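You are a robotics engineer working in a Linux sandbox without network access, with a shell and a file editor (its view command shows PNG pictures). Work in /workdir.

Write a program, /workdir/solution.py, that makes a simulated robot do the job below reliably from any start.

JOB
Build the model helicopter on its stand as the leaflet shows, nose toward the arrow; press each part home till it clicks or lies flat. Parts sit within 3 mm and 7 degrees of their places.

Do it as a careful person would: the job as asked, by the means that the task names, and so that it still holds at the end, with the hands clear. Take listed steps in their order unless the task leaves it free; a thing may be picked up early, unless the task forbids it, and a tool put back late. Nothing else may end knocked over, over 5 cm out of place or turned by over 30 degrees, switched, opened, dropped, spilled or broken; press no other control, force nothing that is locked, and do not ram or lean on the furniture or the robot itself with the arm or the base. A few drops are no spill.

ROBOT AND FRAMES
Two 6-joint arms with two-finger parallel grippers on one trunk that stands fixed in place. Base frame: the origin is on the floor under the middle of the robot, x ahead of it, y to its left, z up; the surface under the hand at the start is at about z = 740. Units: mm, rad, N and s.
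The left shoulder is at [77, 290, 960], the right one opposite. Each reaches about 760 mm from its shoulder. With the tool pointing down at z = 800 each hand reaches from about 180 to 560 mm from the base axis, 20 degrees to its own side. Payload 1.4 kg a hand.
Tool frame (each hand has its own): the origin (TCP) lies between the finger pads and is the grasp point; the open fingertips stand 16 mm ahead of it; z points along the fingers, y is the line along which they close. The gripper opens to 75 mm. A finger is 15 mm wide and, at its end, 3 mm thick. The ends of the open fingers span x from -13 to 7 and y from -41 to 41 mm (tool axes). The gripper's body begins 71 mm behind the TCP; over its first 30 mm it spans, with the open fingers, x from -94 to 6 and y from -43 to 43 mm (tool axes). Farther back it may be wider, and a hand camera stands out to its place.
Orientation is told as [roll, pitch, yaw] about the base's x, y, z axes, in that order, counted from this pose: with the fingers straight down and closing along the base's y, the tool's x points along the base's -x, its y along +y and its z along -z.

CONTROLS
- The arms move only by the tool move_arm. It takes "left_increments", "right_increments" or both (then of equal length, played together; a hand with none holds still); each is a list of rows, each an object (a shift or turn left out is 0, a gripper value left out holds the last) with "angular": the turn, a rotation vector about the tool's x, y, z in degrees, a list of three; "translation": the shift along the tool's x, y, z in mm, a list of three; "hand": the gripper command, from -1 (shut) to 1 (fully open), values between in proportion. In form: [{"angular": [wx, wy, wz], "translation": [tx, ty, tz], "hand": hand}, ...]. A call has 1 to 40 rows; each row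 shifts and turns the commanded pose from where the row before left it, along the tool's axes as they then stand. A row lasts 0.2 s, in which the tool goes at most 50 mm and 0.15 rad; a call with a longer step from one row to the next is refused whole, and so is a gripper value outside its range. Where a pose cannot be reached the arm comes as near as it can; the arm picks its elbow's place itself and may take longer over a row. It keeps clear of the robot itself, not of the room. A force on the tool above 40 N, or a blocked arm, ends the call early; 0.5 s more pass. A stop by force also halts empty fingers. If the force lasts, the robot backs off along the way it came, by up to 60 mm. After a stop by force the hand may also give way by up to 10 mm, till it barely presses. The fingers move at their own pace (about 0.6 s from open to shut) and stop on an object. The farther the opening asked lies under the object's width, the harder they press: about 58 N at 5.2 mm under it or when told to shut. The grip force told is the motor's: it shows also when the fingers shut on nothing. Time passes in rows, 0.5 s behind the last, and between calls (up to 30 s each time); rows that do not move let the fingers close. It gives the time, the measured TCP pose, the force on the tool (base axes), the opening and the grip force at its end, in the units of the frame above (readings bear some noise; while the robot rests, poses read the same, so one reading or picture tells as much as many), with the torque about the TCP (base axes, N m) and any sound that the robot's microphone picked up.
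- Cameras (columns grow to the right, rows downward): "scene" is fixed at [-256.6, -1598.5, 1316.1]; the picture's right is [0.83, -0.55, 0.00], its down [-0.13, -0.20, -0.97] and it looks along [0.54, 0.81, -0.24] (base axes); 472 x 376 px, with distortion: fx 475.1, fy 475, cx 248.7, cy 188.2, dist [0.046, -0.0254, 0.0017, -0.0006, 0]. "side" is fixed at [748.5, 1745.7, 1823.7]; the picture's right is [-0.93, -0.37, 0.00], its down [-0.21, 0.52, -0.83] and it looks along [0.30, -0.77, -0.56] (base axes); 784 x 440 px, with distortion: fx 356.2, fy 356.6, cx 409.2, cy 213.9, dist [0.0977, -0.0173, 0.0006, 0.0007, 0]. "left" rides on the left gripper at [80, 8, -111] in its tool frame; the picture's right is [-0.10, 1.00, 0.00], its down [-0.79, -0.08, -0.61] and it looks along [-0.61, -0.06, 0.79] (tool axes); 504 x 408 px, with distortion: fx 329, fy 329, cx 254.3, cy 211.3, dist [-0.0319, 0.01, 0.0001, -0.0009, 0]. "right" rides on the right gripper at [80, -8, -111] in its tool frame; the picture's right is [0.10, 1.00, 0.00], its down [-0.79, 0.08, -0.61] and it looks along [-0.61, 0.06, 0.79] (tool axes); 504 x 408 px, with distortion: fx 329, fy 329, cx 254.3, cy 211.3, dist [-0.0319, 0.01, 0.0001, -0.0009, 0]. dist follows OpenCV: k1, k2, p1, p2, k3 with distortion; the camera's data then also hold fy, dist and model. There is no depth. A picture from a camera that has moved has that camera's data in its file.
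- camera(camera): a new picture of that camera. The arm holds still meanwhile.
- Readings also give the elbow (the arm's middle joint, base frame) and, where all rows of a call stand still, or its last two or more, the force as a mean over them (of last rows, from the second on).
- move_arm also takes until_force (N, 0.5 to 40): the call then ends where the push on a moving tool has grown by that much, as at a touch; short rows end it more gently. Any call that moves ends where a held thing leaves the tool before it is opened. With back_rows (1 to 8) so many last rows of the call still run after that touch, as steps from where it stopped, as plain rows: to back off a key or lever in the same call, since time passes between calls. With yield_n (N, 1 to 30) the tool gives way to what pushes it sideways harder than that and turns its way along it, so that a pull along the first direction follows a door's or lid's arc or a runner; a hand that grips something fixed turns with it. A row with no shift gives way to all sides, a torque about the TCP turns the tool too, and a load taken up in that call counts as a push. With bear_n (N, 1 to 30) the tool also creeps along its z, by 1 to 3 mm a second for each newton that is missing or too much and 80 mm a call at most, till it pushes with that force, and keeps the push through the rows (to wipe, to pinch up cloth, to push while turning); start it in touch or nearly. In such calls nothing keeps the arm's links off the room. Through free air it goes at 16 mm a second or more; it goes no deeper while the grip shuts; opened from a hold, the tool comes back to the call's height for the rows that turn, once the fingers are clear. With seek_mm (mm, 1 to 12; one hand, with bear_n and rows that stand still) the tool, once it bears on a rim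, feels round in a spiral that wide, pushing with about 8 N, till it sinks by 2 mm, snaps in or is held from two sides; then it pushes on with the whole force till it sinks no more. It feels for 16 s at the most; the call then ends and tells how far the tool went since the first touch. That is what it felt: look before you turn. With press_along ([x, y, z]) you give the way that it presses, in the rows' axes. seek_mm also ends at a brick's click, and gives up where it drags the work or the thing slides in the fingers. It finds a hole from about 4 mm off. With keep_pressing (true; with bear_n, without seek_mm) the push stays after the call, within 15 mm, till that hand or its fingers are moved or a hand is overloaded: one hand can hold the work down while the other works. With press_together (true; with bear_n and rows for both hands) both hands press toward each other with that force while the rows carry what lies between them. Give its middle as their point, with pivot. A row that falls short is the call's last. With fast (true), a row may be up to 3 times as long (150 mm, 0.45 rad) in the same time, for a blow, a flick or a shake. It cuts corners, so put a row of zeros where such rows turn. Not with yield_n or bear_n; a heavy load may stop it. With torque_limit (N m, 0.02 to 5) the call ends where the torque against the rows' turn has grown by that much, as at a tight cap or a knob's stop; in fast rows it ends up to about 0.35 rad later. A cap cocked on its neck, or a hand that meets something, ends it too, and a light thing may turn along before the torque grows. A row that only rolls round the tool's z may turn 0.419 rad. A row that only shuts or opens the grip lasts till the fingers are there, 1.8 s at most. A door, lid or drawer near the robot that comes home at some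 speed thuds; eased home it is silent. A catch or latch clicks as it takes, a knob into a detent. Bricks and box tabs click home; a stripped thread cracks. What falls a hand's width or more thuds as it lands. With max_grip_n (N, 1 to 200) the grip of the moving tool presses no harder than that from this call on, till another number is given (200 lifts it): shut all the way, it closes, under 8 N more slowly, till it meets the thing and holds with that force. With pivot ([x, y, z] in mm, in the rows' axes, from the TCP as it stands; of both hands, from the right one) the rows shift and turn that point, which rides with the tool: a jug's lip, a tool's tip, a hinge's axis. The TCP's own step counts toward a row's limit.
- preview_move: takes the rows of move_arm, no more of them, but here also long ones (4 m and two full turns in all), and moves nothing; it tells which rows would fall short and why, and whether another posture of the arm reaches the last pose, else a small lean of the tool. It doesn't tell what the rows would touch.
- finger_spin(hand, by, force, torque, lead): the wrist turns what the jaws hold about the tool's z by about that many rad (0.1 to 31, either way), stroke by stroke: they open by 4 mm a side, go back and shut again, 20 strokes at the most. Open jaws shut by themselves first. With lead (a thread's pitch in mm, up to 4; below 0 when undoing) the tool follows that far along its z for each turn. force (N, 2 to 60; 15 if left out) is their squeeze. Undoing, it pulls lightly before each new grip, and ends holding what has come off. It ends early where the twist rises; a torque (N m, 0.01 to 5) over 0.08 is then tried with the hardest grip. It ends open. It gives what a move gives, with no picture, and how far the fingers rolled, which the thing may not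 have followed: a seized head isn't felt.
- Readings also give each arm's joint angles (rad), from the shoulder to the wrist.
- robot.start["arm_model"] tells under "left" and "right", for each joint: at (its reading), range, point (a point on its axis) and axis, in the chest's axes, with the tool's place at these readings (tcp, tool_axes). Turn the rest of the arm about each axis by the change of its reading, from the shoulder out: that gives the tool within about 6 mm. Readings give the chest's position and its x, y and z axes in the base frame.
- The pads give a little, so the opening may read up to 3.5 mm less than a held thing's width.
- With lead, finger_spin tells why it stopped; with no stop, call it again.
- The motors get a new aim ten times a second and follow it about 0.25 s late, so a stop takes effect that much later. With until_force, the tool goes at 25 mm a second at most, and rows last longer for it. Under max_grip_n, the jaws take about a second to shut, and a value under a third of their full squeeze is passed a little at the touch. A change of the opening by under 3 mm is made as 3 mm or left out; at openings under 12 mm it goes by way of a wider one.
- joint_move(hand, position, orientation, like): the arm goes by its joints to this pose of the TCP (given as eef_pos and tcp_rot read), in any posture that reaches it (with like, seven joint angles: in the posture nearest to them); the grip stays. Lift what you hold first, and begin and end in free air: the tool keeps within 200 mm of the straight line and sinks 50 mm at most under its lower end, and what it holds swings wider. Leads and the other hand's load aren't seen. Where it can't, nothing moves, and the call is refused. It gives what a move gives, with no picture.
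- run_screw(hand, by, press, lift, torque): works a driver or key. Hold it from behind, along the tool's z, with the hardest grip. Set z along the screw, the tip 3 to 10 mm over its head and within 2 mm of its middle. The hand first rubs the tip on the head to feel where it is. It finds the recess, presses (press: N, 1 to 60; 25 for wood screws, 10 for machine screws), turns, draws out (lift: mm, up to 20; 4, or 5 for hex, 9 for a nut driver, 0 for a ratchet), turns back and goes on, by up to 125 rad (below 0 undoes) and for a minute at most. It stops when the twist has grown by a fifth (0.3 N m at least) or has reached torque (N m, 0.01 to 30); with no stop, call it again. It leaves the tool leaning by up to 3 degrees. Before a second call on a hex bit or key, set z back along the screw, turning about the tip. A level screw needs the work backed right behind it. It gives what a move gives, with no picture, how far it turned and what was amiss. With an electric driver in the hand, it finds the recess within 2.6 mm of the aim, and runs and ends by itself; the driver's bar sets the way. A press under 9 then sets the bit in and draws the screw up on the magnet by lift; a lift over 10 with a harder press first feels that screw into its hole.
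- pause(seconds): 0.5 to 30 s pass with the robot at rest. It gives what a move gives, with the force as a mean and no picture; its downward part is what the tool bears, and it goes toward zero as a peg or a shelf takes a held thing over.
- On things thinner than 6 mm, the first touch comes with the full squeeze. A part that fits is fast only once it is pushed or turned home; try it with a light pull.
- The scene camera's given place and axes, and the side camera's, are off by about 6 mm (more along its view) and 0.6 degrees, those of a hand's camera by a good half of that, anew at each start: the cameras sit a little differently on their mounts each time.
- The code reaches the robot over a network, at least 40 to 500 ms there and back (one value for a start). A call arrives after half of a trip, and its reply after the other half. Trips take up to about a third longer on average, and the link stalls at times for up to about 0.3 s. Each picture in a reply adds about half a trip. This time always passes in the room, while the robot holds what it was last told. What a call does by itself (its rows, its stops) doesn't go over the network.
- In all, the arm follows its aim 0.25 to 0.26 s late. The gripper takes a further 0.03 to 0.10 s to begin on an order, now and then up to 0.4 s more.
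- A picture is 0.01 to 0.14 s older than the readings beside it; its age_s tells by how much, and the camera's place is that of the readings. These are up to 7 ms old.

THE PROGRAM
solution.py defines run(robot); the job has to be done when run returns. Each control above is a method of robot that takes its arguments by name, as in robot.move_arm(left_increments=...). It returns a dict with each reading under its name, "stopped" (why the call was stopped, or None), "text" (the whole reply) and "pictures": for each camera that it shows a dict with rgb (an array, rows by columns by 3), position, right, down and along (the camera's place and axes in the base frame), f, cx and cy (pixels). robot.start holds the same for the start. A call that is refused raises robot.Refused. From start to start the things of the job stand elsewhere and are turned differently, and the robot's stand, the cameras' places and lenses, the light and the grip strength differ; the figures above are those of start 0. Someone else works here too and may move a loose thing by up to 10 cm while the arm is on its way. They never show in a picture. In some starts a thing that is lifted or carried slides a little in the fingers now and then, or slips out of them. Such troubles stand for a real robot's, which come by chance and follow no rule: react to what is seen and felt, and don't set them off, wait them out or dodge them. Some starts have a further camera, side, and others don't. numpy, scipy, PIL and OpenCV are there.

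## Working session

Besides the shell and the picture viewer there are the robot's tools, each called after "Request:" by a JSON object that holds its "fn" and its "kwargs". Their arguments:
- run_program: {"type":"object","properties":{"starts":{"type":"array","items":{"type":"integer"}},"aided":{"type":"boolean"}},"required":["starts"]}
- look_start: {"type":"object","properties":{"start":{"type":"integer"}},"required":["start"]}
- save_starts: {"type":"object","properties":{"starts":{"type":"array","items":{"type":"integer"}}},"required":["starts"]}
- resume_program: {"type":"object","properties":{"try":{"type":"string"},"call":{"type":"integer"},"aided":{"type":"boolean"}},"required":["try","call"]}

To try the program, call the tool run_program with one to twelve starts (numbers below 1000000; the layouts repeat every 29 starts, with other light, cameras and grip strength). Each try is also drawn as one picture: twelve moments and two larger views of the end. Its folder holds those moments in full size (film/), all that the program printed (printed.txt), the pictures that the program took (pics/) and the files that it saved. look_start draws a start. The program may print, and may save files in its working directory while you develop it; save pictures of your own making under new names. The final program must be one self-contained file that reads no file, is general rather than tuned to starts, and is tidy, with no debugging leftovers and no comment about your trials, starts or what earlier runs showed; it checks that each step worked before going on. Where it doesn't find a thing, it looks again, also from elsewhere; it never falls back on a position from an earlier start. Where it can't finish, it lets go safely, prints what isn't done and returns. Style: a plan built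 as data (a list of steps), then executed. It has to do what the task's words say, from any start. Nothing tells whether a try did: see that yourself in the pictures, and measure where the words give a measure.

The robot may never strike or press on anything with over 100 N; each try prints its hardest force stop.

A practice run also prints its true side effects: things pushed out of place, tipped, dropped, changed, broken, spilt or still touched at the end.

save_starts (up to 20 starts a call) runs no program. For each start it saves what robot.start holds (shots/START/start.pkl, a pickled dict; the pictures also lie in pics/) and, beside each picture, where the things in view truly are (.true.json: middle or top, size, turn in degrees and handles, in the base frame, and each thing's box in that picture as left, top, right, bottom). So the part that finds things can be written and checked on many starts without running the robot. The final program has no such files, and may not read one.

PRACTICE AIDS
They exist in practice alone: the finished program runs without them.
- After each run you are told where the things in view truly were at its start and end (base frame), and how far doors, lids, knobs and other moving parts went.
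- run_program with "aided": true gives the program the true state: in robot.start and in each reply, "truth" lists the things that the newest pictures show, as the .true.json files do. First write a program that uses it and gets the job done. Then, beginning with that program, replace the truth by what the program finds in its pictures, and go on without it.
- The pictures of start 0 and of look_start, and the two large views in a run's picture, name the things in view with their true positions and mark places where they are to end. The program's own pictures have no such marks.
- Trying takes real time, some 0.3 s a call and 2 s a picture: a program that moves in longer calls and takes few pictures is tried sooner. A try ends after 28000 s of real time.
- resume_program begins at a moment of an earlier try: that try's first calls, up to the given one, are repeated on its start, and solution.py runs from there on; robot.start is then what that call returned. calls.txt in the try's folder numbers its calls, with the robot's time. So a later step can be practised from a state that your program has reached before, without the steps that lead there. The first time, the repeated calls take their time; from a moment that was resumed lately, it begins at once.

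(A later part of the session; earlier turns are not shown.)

```bash
cd /workdir && ls && wc -l src/*.py && cat src/i_hand.py
```

```text
an.py
ba.py
build.py
cal0.py
cal_left.npy
cal_right.npy
dev
e1.py
e2.py
e3.py
e4.py
e5.py
e6.py
e7.py
e8.py
geo.py
info.pkl
kin.py
mdl.py
old
ortho.py
ov.py
pics
runs
shots
solution.py
src
start0
state.pkl
tl.py
v
xlib.py
   243 src/a_geometry.py
    70 src/b_arm.py
   235 src/c_parts.py
   263 src/d_vision.py
    98 src/e_calibration.py
   149 src/f_world.py
   218 src/g_planner.py
   266 src/h_sight.py
   264 src/i_hand.py
   112 src/j_fitting.py
   425 src/k_job.py
    33 src/z_dev.py
  2376 total
from h_sight import *
# ---------------------------------------------------------------- moving a hand

PARKED = np.array([-0.7, -0.3, 2.0, 1.3, np.pi / 2, 0])
GRIP_FORCE, TOUCH = 40, 2.1
STIFFNESS = np.array([75, 75, 70, 10, 10, 8]) * 1000.0  # N mm / rad, joint by joint


class Trouble(Exception):
    """A move did not go as planned."""


class Dropped(Exception):
    """The part has left the fingers."""


class Hand:
    def __init__(self, robot, side, world):
        self.robot, self.side, self.world, self.cal = robot, side, world, world.cal
        self.held, self.parked, self.bias = None, False, np.zeros(6)
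        self.table = table_colour([robot.start["pictures"][side]["rgb"]])
        self.note(robot.start)
        self.aim = self.q

    def note(self, reply):
        side = self.side
        R = Rotation.from_euler("xyz", reply[side + "_tcp_rot"]).as_matrix() @ FINGERS_DOWN
        self.q = backward(side, pose(R, reply[side + "_eef_pos"]))[0] + self.bias
        self.opening = max(0.0, reply[side + "_gripper_width"])
        self.force = np.array(reply.get(side + "_mean force", reply[side + "_contact_force"]))
        self.stopped, self.short = reply.get("stopped"), "out of reach" in reply["text"]
        heard = "".join(line for line in reply["text"].splitlines() if line.startswith("heard"))
        self.world.clicks += heard.count("snap") - heard.count("pop")
        CLOCK[0] = reply["time"]  # DEV
        for line in reply["text"].split("\n"):  # DEV
            if line and not line.startswith(("left_", "right_", "left joints", "right joints", "time", "chest", "head", "stops so far")): log("   >", line.replace("out of reach, approached as far as the arm can", "OOR")[:200].split("; the commanded")[0])  # DEV

    @property
    def T(self):
        return self.cal.tool(self.side, self.q)

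    def play(self, rows, **options):
        for first in range(0, len(rows), 40):
            try:
                self.note(self.robot.move_arm(**{self.side + "_increments": rows[first:first + 40]}, **options))
            except self.robot.Refused as refusal:
                raise Trouble("a move was refused: %s" % refusal)
            if self.held and "left the tool" in (self.stopped or ""):
                raise Dropped("the part has left the fingers")
            if self.stopped or self.short:
                return

    def follow(self, postures, pace=45.0, start=None, wait=2, **options):
        """Goes in straight lines through the poses of these joint readings, by so many mm a row."""
        rows, last = [], forward(self.side, self.q if start is None else start)
        for goal in (forward(self.side, q) for q in postures):
            way, start = untwist(inv(last) @ goal), last
            count = int(max(norm(way[3:]) / pace, norm(way[:3]) / (0.0031 * pace))) + 1
            for i in range(count):
                step = untwist(inv(last) @ start @ twist(way * (i + 1) / count))
                rows.append({"angular": (step[:3] / DEG).tolist(), "translation": step[3:].tolist()})
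                last = last @ twist(step)
        self.parked = False
        self.play(rows + [{}] * wait, **options)
        self.aim = self.q - self.give(self.force) if self.stopped or self.short else postures[-1]

    def posture(self, T):
        return np.clip(self.cal.reading(self.side, T)[0], JOINT_LOW, JOINT_HIGH)

    def line(self, T, pace=12.0, **options):
        self.follow([self.posture(T)], pace, **options)

    def miss(self, T):
        return (T - self.T)[:3, 3]

    def home_in(self, T, across, upright):
        """Corrects for the joints' give until the tool is this near to a pose."""
        for _ in range(5):
            miss = self.miss(T)
            near = norm(miss[:2]) < across and abs(miss[2]) < upright and norm(untwist(inv(self.T) @ T)[:3]) < 0.8 * DEG
            if near or self.force[2] > 5:
                break
            self.line(lifted(T, -0.4 * miss[2]))

    def reach(self, T):
        """Brings the empty hand down from over a tool pose, in steps; tells whether nothing was in its way."""
        self.home_in(backed(T, HOVER), 1.5, 6)
        for height in (20, 11, 3):
            if self.force[2] < 5:
                self.line(backed(T, height), 5)
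        self.home_in(T, 1.2, 1.2)
        log("down", self.miss(T), self.stopped, self.force)  # DEV
        if self.force[2] > 5:
            self.line(backed(self.T, self.force[2] - 2))
        return norm(self.miss(T)) < 4.5

    def bodies(self, q, opening):
        T = self.cal.tool(self.side, q)
        return [(gripper(round(opening)), T)] + ([(self.held.kind.shape, T @ inv(self.held.grip))] if self.held else [])

    def outline(self, q, opening):
        bodies = self.bodies(q, opening)
        return np.vstack([move(T, shape.vertices) for shape, T in bodies] + [wrist_corners(self.side, bodies[0][1])])

    def gap(self, q, opening):
        return min(self.world.gap(shape, T, 22) for shape, T in self.bodies(q, opening))

    def raised(self, q, height, inward):
        """A posture like q with everything above a height, drawn toward the shoulder by a share of the rise."""
        T, rise = forward(self.side, q), max(0, height - self.outline(q, self.opening)[:, 2].min())
        back = unit((shoulder(self.side) - T[:3, 3]) * (1, 1, 0))
        q = backward(self.side, shift(*(rise * (UP + inward * back))) @ T)[0] if rise else q
        return within_limits(q)

    def route(self, goal, opening):
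        """Postures from here to a goal by way of two others: the lowest way that keeps clear of everything."""
        world, dice = self.world, np.random.default_rng(0)
        ends = [(forward(self.side, q)[:3, 3], self.gap(q, opening), self.outline(q, opening)[:, 2].min())
                for q in (self.q, goal)]
        crowding = max(world.crowding(self.outline(q, opening)) for q in (self.q, goal))

        def postures(corners):
            corners = [self.q, *corners, goal]
            return np.vstack([np.linspace(a, b, int(np.abs((b - a) * (1.6, 1.6, 1.3, 1, 1, 1)).max() / 0.075) + 2)[1:]
                              for a, b in zip(corners, corners[1:])])

        def cheaper(best, corners, cost):
            for q in postures(corners):
                if cost >= best[0]:
                    return best
                points, place = self.outline(q, opening), forward(self.side, q)[:3, 3]
                wanted = min([22] + [there + 0.15 * norm(place - end) - 1.5 for end, there, _ in ends])
                floor = min([world.safe_height - 12] + [low + 0.4 * norm((place - end)[:2]) - 4 for end, _, low in ends])
                cost += (max(0, wanted - self.gap(q, opening)) / 3) ** 2 + (max(0, floor - points[:, 2].min()) / 10) ** 2
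                cost += 0.2 * max(0, world.crowding(points) - crowding)
            return (cost, corners) if cost < best[0] else best

        best = np.inf, []
        for height, inward in product(np.arange(world.safe_height, TABLE + 260, 35), (0.1, 0.6, 1.3)):
            if best[0] > 0.1 + (height - world.safe_height) / 400:
                corners = np.array([self.raised(q, height, inward) for q in (self.q, goal)])
                best = cheaper(best, corners, (height - world.safe_height) / 400)
        first = best[0]  # DEV
        for _ in range(150):
            if best[0] > 1.2:
                change = dice.normal(size=(2, 6)) * (0.15, 0.15, 0.15, 0.25, 0.25, 0.5) * dice.random((2, 1))
                best = cheaper(best, within_limits(best[1] + change), 0.5)
        if first > 1.2: log("route cost", first, best[0])  # DEV
        return list(postures(best[1]))

    def travel(self, T, opening=None):
        """Goes through free air to a tool pose; the empty fingers take an opening."""
        goal, opening = self.posture(T), self.opening if self.held or opening is None else opening
        if opening < self.opening - 3:
            self.open(opening)
        for near in (12, 25, 25):
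            direct = norm(self.miss(T)) < near and np.abs(goal - self.q).max() < near / 80
            self.follow([goal] if direct else self.route(goal, self.opening), 20 if direct else 45)
            there = not self.stopped and (direct or norm(self.miss(T)) < 5)
            if there or self.stopped:
                break
        if not there:
            self.world.blocked.append((self.side, T))
            raise Trouble("the %s hand cannot get to where it is needed" % self.side)
        if opening > self.opening + 3:
            self.open(opening)

    def beside(self, T):
        """A tool pose a little above and beside another, from which the camera sees another background."""
        q = self.posture(T)
        q = self.raised(q, self.outline(q, self.opening)[:, 2].min() + 30, 0.4)
        aside = max((q + (turn, 0, 0, 0, 0, 0) for turn in (-0.05, 0.05)), key=lambda q: self.gap(q, self.opening))
        return self.cal.tool(self.side, aside)

    def stages(self, T):
        """The poses on the way down to a tool pose: first one at which the hand is above all loose parts, if there is room."""
        q = self.raised(self.posture(T), TABLE + 58, 0.1)
        high = self.cal.tool(self.side, q)
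        return [high, T] if high[2, 3] > T[2, 3] + 12 and self.gap(q, self.widest(T) or 25) > 8 else [T]

    def widest(self, T):
        """The widest opening, for the best view, that leaves room round the fingers at a tool pose."""
        return next((opening for opening in (75, 55, 40) if self.world.gap(gripper(opening), T, 7) >= 7
                     and hull_points(T, opening)[:, 2].min() > TABLE + 7), None)

    def retreat(self):
        """Draws the open hand off a part and opens it wide for a look."""
        self.line(backed(self.T, HOVER))
        if (self.widest(self.T) or 0) > self.opening + 3:
            self.open(self.widest(self.T))

    def park(self):
        if not self.parked:
            self.travel(self.cal.tool(self.side, PARKED))
            self.parked = True

    def open(self, width, wait=0):
        self.play([{"hand": float(np.clip(width / 37.5 - 1, -1, 1))}] + [{}] * wait)

    def shut(self):
        self.play([{"hand": -1.0}], max_grip_n=GRIP_FORCE)

    def release(self, margin):
        """Lets go of the held part; one that can roll first comes to rest between the fingers."""
        width, rolls, self.held = self.held.width, self.held.kind.folds == ROUND and abs((self.T @ inv(self.held.grip))[2, 2]) < 0.7, None
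        if rolls:
            self.open(width + 5, wait=10)
        self.open(width + margin)

    def picture(self):
        """A picture from the hand at rest; the hand's readings are brought into line with the camera's."""
        for _ in range(4):
            data = self.robot.camera(camera=self.side)["pictures"][self.side]
            picture = Picture(data, self.side, self.opening, self.table, self.held)
            if norm((forward(self.side, picture.q) - forward(self.side, self.q - self.bias))[:3, 3]) < 1.8:
                break
            log("moving")  # DEV
            self.note(self.robot.pause(seconds=0.5))
        self.bias, self.aim, self.q = self.bias + picture.q - self.q, self.aim + picture.q - self.q, picture.q
        picture.number = len(SHOTS); SHOTS.append(dict(truth=self.robot.truth, data=dict(data), side=self.side, opening=self.opening, table=self.table, time=CLOCK[0])); keep(SHOTS)  # DEV
        return picture

    def give(self, force):
        """How far the soft joints must be aimed beyond their readings for the held part's foot to push with a force."""
        T, points, axes = chain(self.side, self.q)
        foot = T @ inv(self.held.grip) if self.held else T
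        return np.cross(axes, foot[:3, 3] - points) @ force / STIFFNESS

    def lower(self, tool, floor, steer=True):
        """Goes down toward a tool pose in short steps, till the load bears or the hand is this high over the pose."""
        for _ in range(30):
            if self.force[2] > TOUCH or -self.miss(tool)[2] < floor:
                break
            if steer and self.force[2] < 1:
                self.aim = self.q
            level = min(self.cal.tool(self.side, q)[2, 3] for q in (self.q, self.aim)) - 2.8
            self.follow([self.posture(lifted(tool, level - tool[2, 3]))], 3, self.aim)

    def lean(self, T, force, pace=4.0):
        """Aims at a tool pose and, beyond it, at a push with a force."""
        self.follow([self.posture(T) + self.give(force)], pace, self.aim)

    def bear(self, force):
        """Brings the downward push up to a force, and eases any push to the side."""
        self.follow([self.aim + self.give((self.force - force * UP) * (0.4, 0.4, 1))], 5.0, self.aim, 3)

    def drag(self, T):
        """Slides what the hand holds over the table, till the tool is near a pose or meets more than friction."""
        for _ in range(5):
            self.follow([self.aim + self.posture(T) - self.q], 4.0, self.aim)
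            log("drag", self.miss(T), self.force)  # DEV
            if norm(self.miss(T)[:2]) < 4 or norm(self.force) > 12:
                break
        self.relax()

    def relax(self):
        """Brings the arm's aim back to where the tool is, so that it no longer pushes."""
        for _ in range(3):
            self.follow([self.q], 8.0, self.aim)
            if self.force[2] < 2.5:
                break
SHOTS = []  # DEV
def keep(shots):  # DEV
    with open("rgb%03d.pkl" % ((len(shots) - 1) // 50 * 50), "ab") as f: pickle.dump([shots[-1]["data"].pop("rgb")], f)  # DEV
```

```bash
cd /workdir && cat src/k_job.py
```

```text
from j_fitting import *
# ---------------------------------------------------------------- looking round

# Tool poses from which the left hand overlooks its half of the table: x, y, z, heading and lean; the right one mirrors them.
OVERLOOKS = [(240, 130, 980, 0, 0), (390, 110, 970, 0, 0), (490, 110, 950, -10, 12), (435, 375, 950, 10, 18),
             (390, 430, 970, 0, 0), (240, 440, 980, 0, 0)]
PATCHES = [(330, 100), (510, 100), (690, 100), (690, 340), (510, 380), (330, 380)]
SEARCH_ORDER = [[FRAME], [GEAR], [CANOPY], [UPPER_ROTOR], [LOWER_ROTOR], [BLOCK, BLOCK_WITH_SHAFT], [SHAFT], [TAIL],
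                [BATTERY], [FLYBAR], [MOTOR], [MOTOR], [RECEIVER], [SWASHPLATE], [SPACER]]


def most_unlike(postures, first, count):
    """So many postures that differ as much as they can, beginning at a share of the list."""
    chosen = postures[int(first * len(postures)):][:1]
    while len(chosen) < min(count, len(postures)):
        chosen.append(max(postures, key=lambda q: norm(np.array(chosen) - q).min()))
    return chosen


class Scout:
    """Moves the hands' cameras about to find things."""

    def __init__(self, robot):
        self.world, self.dice = World(), np.random.default_rng(0)
        self.cal, self.sight = self.world.cal, Sight(self.world)
        self.hands = {side: Hand(robot, side, self.world) for side in SIDE}

    def use(self, side):
        """One hand at work, with the other out of its way."""
        for hand in self.hands.values():
            if hand.side != side:
                hand.park()
        return self.hands[side]

    def sides(self):
        """The two sides, first that of the hand which is at work."""
        return sorted(SIDE, key=lambda side: self.hands[side].parked)

    def visit(self, hand, postures, openings=repeat(75)):
        """Pictures from those of these postures that the hand can get to."""
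        for q, opening in zip(postures, openings):
            if hand.gap(q, opening) > 12:
                try:
                    self.use(hand.side).travel(self.cal.tool(hand.side, q), opening)
                except Trouble:
                    log("cannot visit")  # DEV
                    continue
                yield hand.picture()

    def overlook(self, hand, places):
        s = SIDE[hand.side]
        tools = [pose(rz(s * heading * DEG) @ ry(-lean * DEG) @ FINGERS_DOWN, (x, s * y, z)) for x, y, z, heading, lean in places]
        return list(self.visit(hand, map(hand.posture, tools)))

    def viewpoints(self, hand, point, distances):
        """Postures from which the hand's camera has a point in plain view, the steepest views first."""
        mount, toward = self.cal.mount(hand.side), point - shoulder(hand.side)
        sight = mount[:3, :3] @ (0, -0.25, 0.97)
        tools = []
        for lean, heading, distance in product((-10, -25, 5, -40, 20, 35, 50), np.arange(-100, 101, 20), distances):
            R = rz(np.arctan2(toward[1], toward[0]) + heading * DEG) @ ry(-lean * DEG) @ FINGERS_DOWN
            tools.append(pose(R, point - R @ (mount[:3, 3] + distance * sight)))
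        tools = np.array(tools)
        points = hull_points(tools, 75.0)
        good = points[..., 2].min(1) > self.world.safe_height - 5
        good &= self.world.crowding(points) + self.world.strain(hand.side, tools) < 1.2
        return [q for q in self.cal.reading(hand.side, tools[good])[0] if hand.gap(q, 75) > 20]

    def circle(self, hand, point, distances=(200, 260)):
        """Two pictures of a point from different sides."""
        postures = self.viewpoints(hand, point, distances)
        return self.visit(hand, most_unlike(postures[:len(postures) // 2 + 2], self.dice.random(), 2))

    def views(self, hand, point):
        """A picture from where the hand is, then others of a point, as far as they are asked for."""
        yield hand.picture()
        yield from self.circle(hand, point)

    def calibrate(self, hand):
        """Looks at the stand from many sides, and at the fingers at several openings."""
        postures = self.viewpoints(hand, self.world.stand.T[:3, 3], (260, 320))
        if len(postures) < 15:
            postures += self.viewpoints(hand, self.world.stand.T[:3, 3], (370, 420))
        for picture in self.visit(hand, sorted(most_unlike(postures, 0.3, 6), key=lambda q: q[5]), (75, 50, 26, 12, 50, 75)):
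            self.sight.learn_mount(picture)
            self.sight.measure(picture, self.world.stand)

    def survey(self):
        """Finds the stand, learns the arms' errors on it, and finds the parts."""
        pictures = []
        for hand in self.hands.values():
            own = self.overlook(hand, OVERLOOKS[::-1])
            hand.table = table_colour([picture.rgb for picture in own])
            for picture in own:
                picture.table = hand.table
            self.sight.learn_mount(own[0])
            if not self.world.stand:
                self.sight.find_model(own)
            pictures += own
        if not self.world.stand and not self.look_round(self.sight.find_model):
            raise Trouble("the stand is nowhere to be seen")
        self.sight.map_ground(pictures, 115)
        for side in self.sides():
            self.calibrate(self.hands[side])
        for kinds in SEARCH_ORDER:
            if kinds != [SHAFT] or not self.world.loose(SHAFT):
                self.sight.find(kinds, pictures)
        self.sight.map_ground(pictures, 35)
        self.world.safe_height = TABLE + 65

    def look_round(self, finds):
        """Looks over the whole table, then at each patch of it, till a search of the pictures succeeds."""
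        pictures = []
        for side in self.sides():
            pictures += self.overlook(self.hands[side], OVERLOOKS)
            if finds(pictures):
                return True
        return any(finds(list(self.circle(self.hands[side], np.array([x, SIDE[side] * y, TABLE]), (260, 320))))
                   for side, (x, y) in product(self.sides(), PATCHES))

    def look_near(self, hand, kind, point):
        """Looks for a part near a point, from ever more sides; gives it if it is found."""
        pictures = []
        for picture in self.views(hand, np.r_[point[:2], TABLE]):
            pictures.append(picture)
            found = self.sight.find([kind], pictures, point, 130, tumbled=True, least=0.55 - 0.1 * len(pictures))
            if found:
                return found

    def confirm(self, hand, part):
        """Where the hand sees a loose part, or None if that is not near its place; then it is looked for nearby."""
        before = part.T
        for picture in self.views(hand, move(before, part.kind.shape.middle)):
            if self.sight.shows(picture, part):
                break
            log("hidden")  # DEV
        seen = self.sight.locate(picture, part)
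        if seen is not None and part.kind.alike(before, seen):
            return part.kind.nearest(seen, before)
        log("not there")  # DEV
        self.world.things.remove(part)
        found = self.sight.find([part.kind], [picture], before[:3, 3], 130, tumbled=True)
        if found and part.kind.alike(before, found.T):
            self.world.things[-1] = part
            return part.kind.nearest(found.T, before)
        self.world.illusions.append(part)
        if not found:
            self.look_near(hand, part.kind, before[:3, 3])


# ---------------------------------------------------------------- the job

class Builder(Scout):
    """Carries out the steps of the plan."""

    def __init__(self, robot):
        super().__init__(robot)
        self.early_moves_left, self.refits_left = dict.fromkeys(PLAN, 4), dict.fromkeys(PLAN, 2)
        self.sought_in_vain, self.unchecked = set(), []

    def holder(self):
        return next((hand for hand in self.hands.values() if hand.held), None)

    def approach(self, side, part, tool):
        """Goes over a tool pose at a part, looking from high and then from low; gives how its place is to be corrected, or None."""
        hand, before, above = self.use(side), part.T, backed(tool, HOVER)
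        for place in hand.stages(above):
            hand.travel(place, hand.widest(above) or 25)
            seen = self.confirm(hand, part)
            if seen is None:
                return None
        if norm(hand.miss(above)) > 15:
            hand.travel(above, hand.widest(above) or 25)
        return seen @ inv(before)

    def push(self, part, push):
        hand, correction = self.hands[push.side], self.approach(push.side, part, push.tool)
        if correction is not None:
            hand.open(0)
            if hand.reach(correction @ push.tool):
                hand.line(correction @ push.end, 4, until_force=12)
            log("pushed", hand.miss(correction @ push.end), hand.stopped)  # DEV
            hand.retreat()
            self.world.things.remove(part)
            self.look_near(hand, part.kind, push.after[:3, 3])

    def take(self, step, part, pick):
        hand, correction = self.hands[pick.side], self.approach(pick.side, part, pick.tool)
        if correction is None:
            return
        pick.tool, pick.part = correction @ pick.tool, correction @ pick.part
        hand.open(pick.opening)
        if hand.reach(pick.tool):
            hand.shut()
            log("shut", hand.miss(pick.tool), "width", hand.opening, pick.width, hand.force)  # DEV
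            hand.held = self.sight.measure_grip(hand.picture(), step, part, pick)
        if hand.held:
            self.world.things.remove(part)
            hand.line(lifted(hand.T, max(HOVER, part.sunk + 18)))
        else:
            log("missed", hand.miss(pick.tool), hand.opening, hand.force)  # DEV
            self.world.mishaps.append((part.kind, pick.grip))
            self.world.illusions.append(part)
            mistaken = pick.width < hand.opening < pick.opening - 3 and not part.sunk
            hand.open(pick.opening)
            hand.retreat()
            if mistaken:
                self.world.things.remove(part)
                self.look_near(hand, part.kind, part.T[:3, 3])
            else:
                self.confirm(hand, part)

    def carry(self, hand, T):
        """Brings the held part to a tool pose; gives a picture from there if the part still sits about as it did."""
        held, before, pictures = hand.held, hand.held.grip, []
        for goal in (hand.beside(T), T):
            self.use(hand.side).travel(goal)
            pictures.append(hand.picture())
        if hand.opening < held.width - 4.5 or not self.sight.follow_grip(pictures[1].shared_with(pictures[0]), held):
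            raise Dropped("the fingers are empty")
        change = held.kind.offset(inv(before), inv(held.grip))
        return pictures[1] if norm(change[:3]) < 6 * DEG and norm(change[3:]) < 5 else None

    def leave(self, pick):
        """Puts the held part down on the table."""
        hand = self.hands[pick.side]
        if self.carry(hand, lifted(pick.tool, 20)):
            self.set_down(hand, pick.part, pick.station.T, pick.opening - pick.width)

    def set_down(self, hand, T, rest, margin):
        """Lowers the held part to a pose on the table and lets go; it is then looked for where it should come to rest."""
        held, part, tool = hand.held, Thing(hand.held.kind, rest), T @ hand.held.grip
        hand.line(lifted(tool, 9))
        hand.lower(tool, -9)
        hand.relax()
        log("set down", hand.miss(tool), hand.stopped, hand.force)  # DEV
        hand.release(margin)
        self.world.things.append(part)
        hand.retreat()
        if self.confirm(hand, part) is None:
            self.world.mishaps.append((held.kind, held.planned))

    def put_back(self):
        """Puts the held part down where it was taken from."""
        hand = self.holder()
        held = hand.held
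        self.world.mishaps.append((held.kind, held.planned))
        self.use(hand.side).travel(lifted(held.origin @ held.grip, HOVER + 10))
        self.set_down(hand, held.origin, held.origin, TAKE_MARGIN)

    def seat(self, step, pick):
        """Makes one try at putting the held part into its seat; after three, it has to be taken anew."""
        hand, world = self.hands[pick.side], self.world
        held, picture = hand.held, self.carry(hand, lifted(pick.tool, step.entry + 12))
        if not picture:
            return
        model = self.sight.fit_model(picture)
        if model.quality < GOOD_FIT and not held.stand_checked:
            log("stand?")  # DEV
            held.stand_checked = True
            self.look_round(self.sight.find_model)
            return
        seat = step.kind.nearest(self.sight.seat(picture, model, step), pick.part)
        if norm((seat - pick.part)[:3, 3]) > 10 and norm((seat - world.seat(step))[:3, 3]) < 8:
            return
        fitting = Fitting(hand, step, seat)
        try:
            if not fitting.complete(reach=2.5 + 1.5 * held.tries):
                fitting.withdraw()
                held.tries += 1
                self.unchecked = [part for part in world.fitted if part.kind is step.covers and fitting.pressed]
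                if held.tries == 3 or self.unchecked:
                    world.mishaps.append((step.kind, held.planned))
                    held.fits = False
                return
            if step.host is STAND:
                self.make_room(hand)
        except Dropped:
            log("DROPPED at the seat")  # DEV
        hand.release(LEAVE_MARGIN)
        hand.retreat()
        part = world.build(step)
        if not (step.clicks and world.clicks > fitting.clicks):
            self.inspect(hand, part)
        else: self.sight.misplacement(hand.picture(), part)  # DEV

    def make_room(self, hand):
        """Slides a stand that is too near to the robot a little away, by the part that has just clicked into it."""
        stand, place, before = self.world.stand, self.world.roomier_place(), hand.T
        if place is not None:
            hand.drag(place @ inv(stand.T) @ before)
            slide = stand.freedom().T @ untwist(inv(stand.T) @ hand.T @ inv(before) @ stand.T)
            log("dragged", slide / (DEG, 1, 1), hand.force)  # DEV
            self.world.set_stand(Thing(STAND, stand.T @ twist(stand.freedom() @ slide)))
            for thing in self.world.things:
                thing.later = None

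    def inspect(self, hand, part):
        """Looks at a fitted part that has not clicked; one that is missing or sits badly counts as loose again."""
        world, step = self.world, part.step
        offsets = (self.sight.misplacement(picture, part) for picture in self.views(hand, move(part.T, part.kind.shape.middle)))
        offset = next((offset for offset in offsets if offset is not None), None)
        if offset is None:
            log("missing")  # DEV
            world.unbuild(part)
        elif (step.clicks or offset[5] > 3.5 or norm(offset[:3]) > 5.5 * DEG) and self.refits_left[step]:
            log("refit")  # DEV
            self.refits_left[step] -= 1
            world.unbuild(part)
            world.things.append(Thing(step.kind, part.T @ twist(offset), sunk=max(1, step.entry - offset[5])))

    def take_stock(self):
        """Checks fitted parts that may have been disturbed, and looks for parts that are lost."""
        world = self.world
        while self.unchecked:
            self.inspect(self.hands[self.sides()[0]], self.unchecked.pop())
        for kind in world.missing():
            needed_now = kind is world.todo()[0].kind and not world.loose(kind)
            if needed_now or kind not in self.sought_in_vain:
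                log("search", kind.name)  # DEV
                if not self.look_round(lambda pictures: self.sight.find([kind], pictures, tumbled=True)):
                    self.sought_in_vain.add(kind)
                    if needed_now:
                        raise Trouble("the %s is nowhere to be seen" % kind.name)

    def early_moves(self):
        """The later steps' parts that the growing model would shut in, each with the cost and the moves that fetch it in time."""
        world, todo = self.world, self.world.todo()
        for i, step in enumerate(todo[1:], 1):
            if not self.early_moves_left[step] or any(other.kind is step.kind for other in todo[i + 1:]):
                continue
            for part in world.loose(step.kind):
                if part.later is None:
                    part.later = Planner(world.after(todo[:i], part), step, part).solve()[0]
                if part.later > 15:
                    cost, moves = Planner(world, step, part).solve()
                    if cost < part.later - 1.5 and (cost < 17 or i == 1
                                                    or cost < Planner(world.after(todo[:1], part), step, part).solve()[0] - 0.3):
                        yield cost, moves, step, part

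    def next_moves(self):
        """What to do next: a step, its loose part if none is held, and the moves that bring that to its seat."""
        if self.holder():
            held = self.holder().held
            return held.step, None, Planner(self.world, held.step, held=held).solve()[1]
        self.take_stock()
        step, ways = self.world.todo()[0], list(self.early_moves())
        ways = ways or [(*Planner(self.world, step, part).solve(), step, part) for part in self.world.loose(step.kind)]
        _, moves, chosen, part = min(ways, key=lambda way: way[0])
        self.early_moves_left[chosen] -= chosen is not step
        return chosen, part, moves

    def act(self, step, part, moves):
        """Makes the first of the moves."""
        log("==", step.kind.name, describe(moves))  # DEV
        if not moves and not part:
            self.put_back()
        elif not moves:
            self.world.things.remove(part)
            self.world.illusions.append(part)
            raise Trouble("no way was found to bring the %s to its place" % step.kind.name)
        elif isinstance(moves[0], Push):
            self.push(part, moves[0])
        elif part:
            self.take(step, part, moves[0])
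        elif moves[0].station.seat:
            self.seat(step, moves[0])
        else:
            self.leave(moves[0])

    def do(self, step):
        """Works till the step's part is home."""
        troubles = 0
        for _ in range(40):
            if step in self.world.done():
                return
            checkpoint(self)  # DEV
            try:
                self.act(*self.next_moves())
            except Dropped:
                log("DROPPED")  # DEV
                hand = self.holder()
                held, hand.held = hand.held, None
                self.look_near(hand, held.kind, (hand.T @ inv(held.grip))[:3, 3])
            except Trouble as trouble:
                log("TROUBLE", trouble)  # DEV
                troubles += 1
                if troubles > 4:
                    raise
        raise Trouble("the %s would not go into its place" % step.kind.name)

    def stand_clear(self):
        """Puts down what is still held and parks both hands."""
        for action in [self.put_back] * bool(self.holder()) + [self.hands[side].park for side in self.sides()]:
            try:
                action()
            except (Trouble, Dropped) as trouble:
                print("While standing clear:", trouble)

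    def undone(self):
        """What is still to be done, in words."""
        loose = self.world.clicks < sum(step.clicks for step in self.world.done())
        return ["fit the " + step.kind.name for step in self.world.todo()] + ["press home a part that has not clicked"] * loose


def describe(moves):  # DEV
    lean = lambda T: '%+d' % (np.degrees(np.arccos(min(1, -T[2, 2]))) * (-1 if T[2, 0] > 0 else 1)) + ('/t%d' % np.degrees(np.arcsin(T[2, 1])) if abs(T[2, 1]) > .05 else '')  # DEV
    return ' '.join('PUSH:' + a.side[0] + lean(a.tool) + '@%d' % norm((a.end - a.tool)[:3, 3]) if isinstance(a, Push) else a.side[0] + lean(a.tool) + ('s%d' % (a.skew / DEG) if a.skew else '') + 'w%d' % a.width for a in moves)  # DEV


def run(robot):
    robot, Builder = Counter(robot), begin  # DEV
    builder = Builder(robot)
    try:
        builder.survey()
        for step in PLAN:
            if PLAN.index(step) >= STEPS: break  # DEV
            builder.do(step)
    except Trouble as trouble:
        print("Stopped:", trouble)
    except Exception:  # DEV
        import traceback; traceback.print_exc(file=__import__("sys").stdout)  # DEV
    builder.stand_clear()
    print("Not done: " + "; ".join(builder.undone()) if builder.undone() else "The helicopter is built.")
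    finish()  # DEV
```

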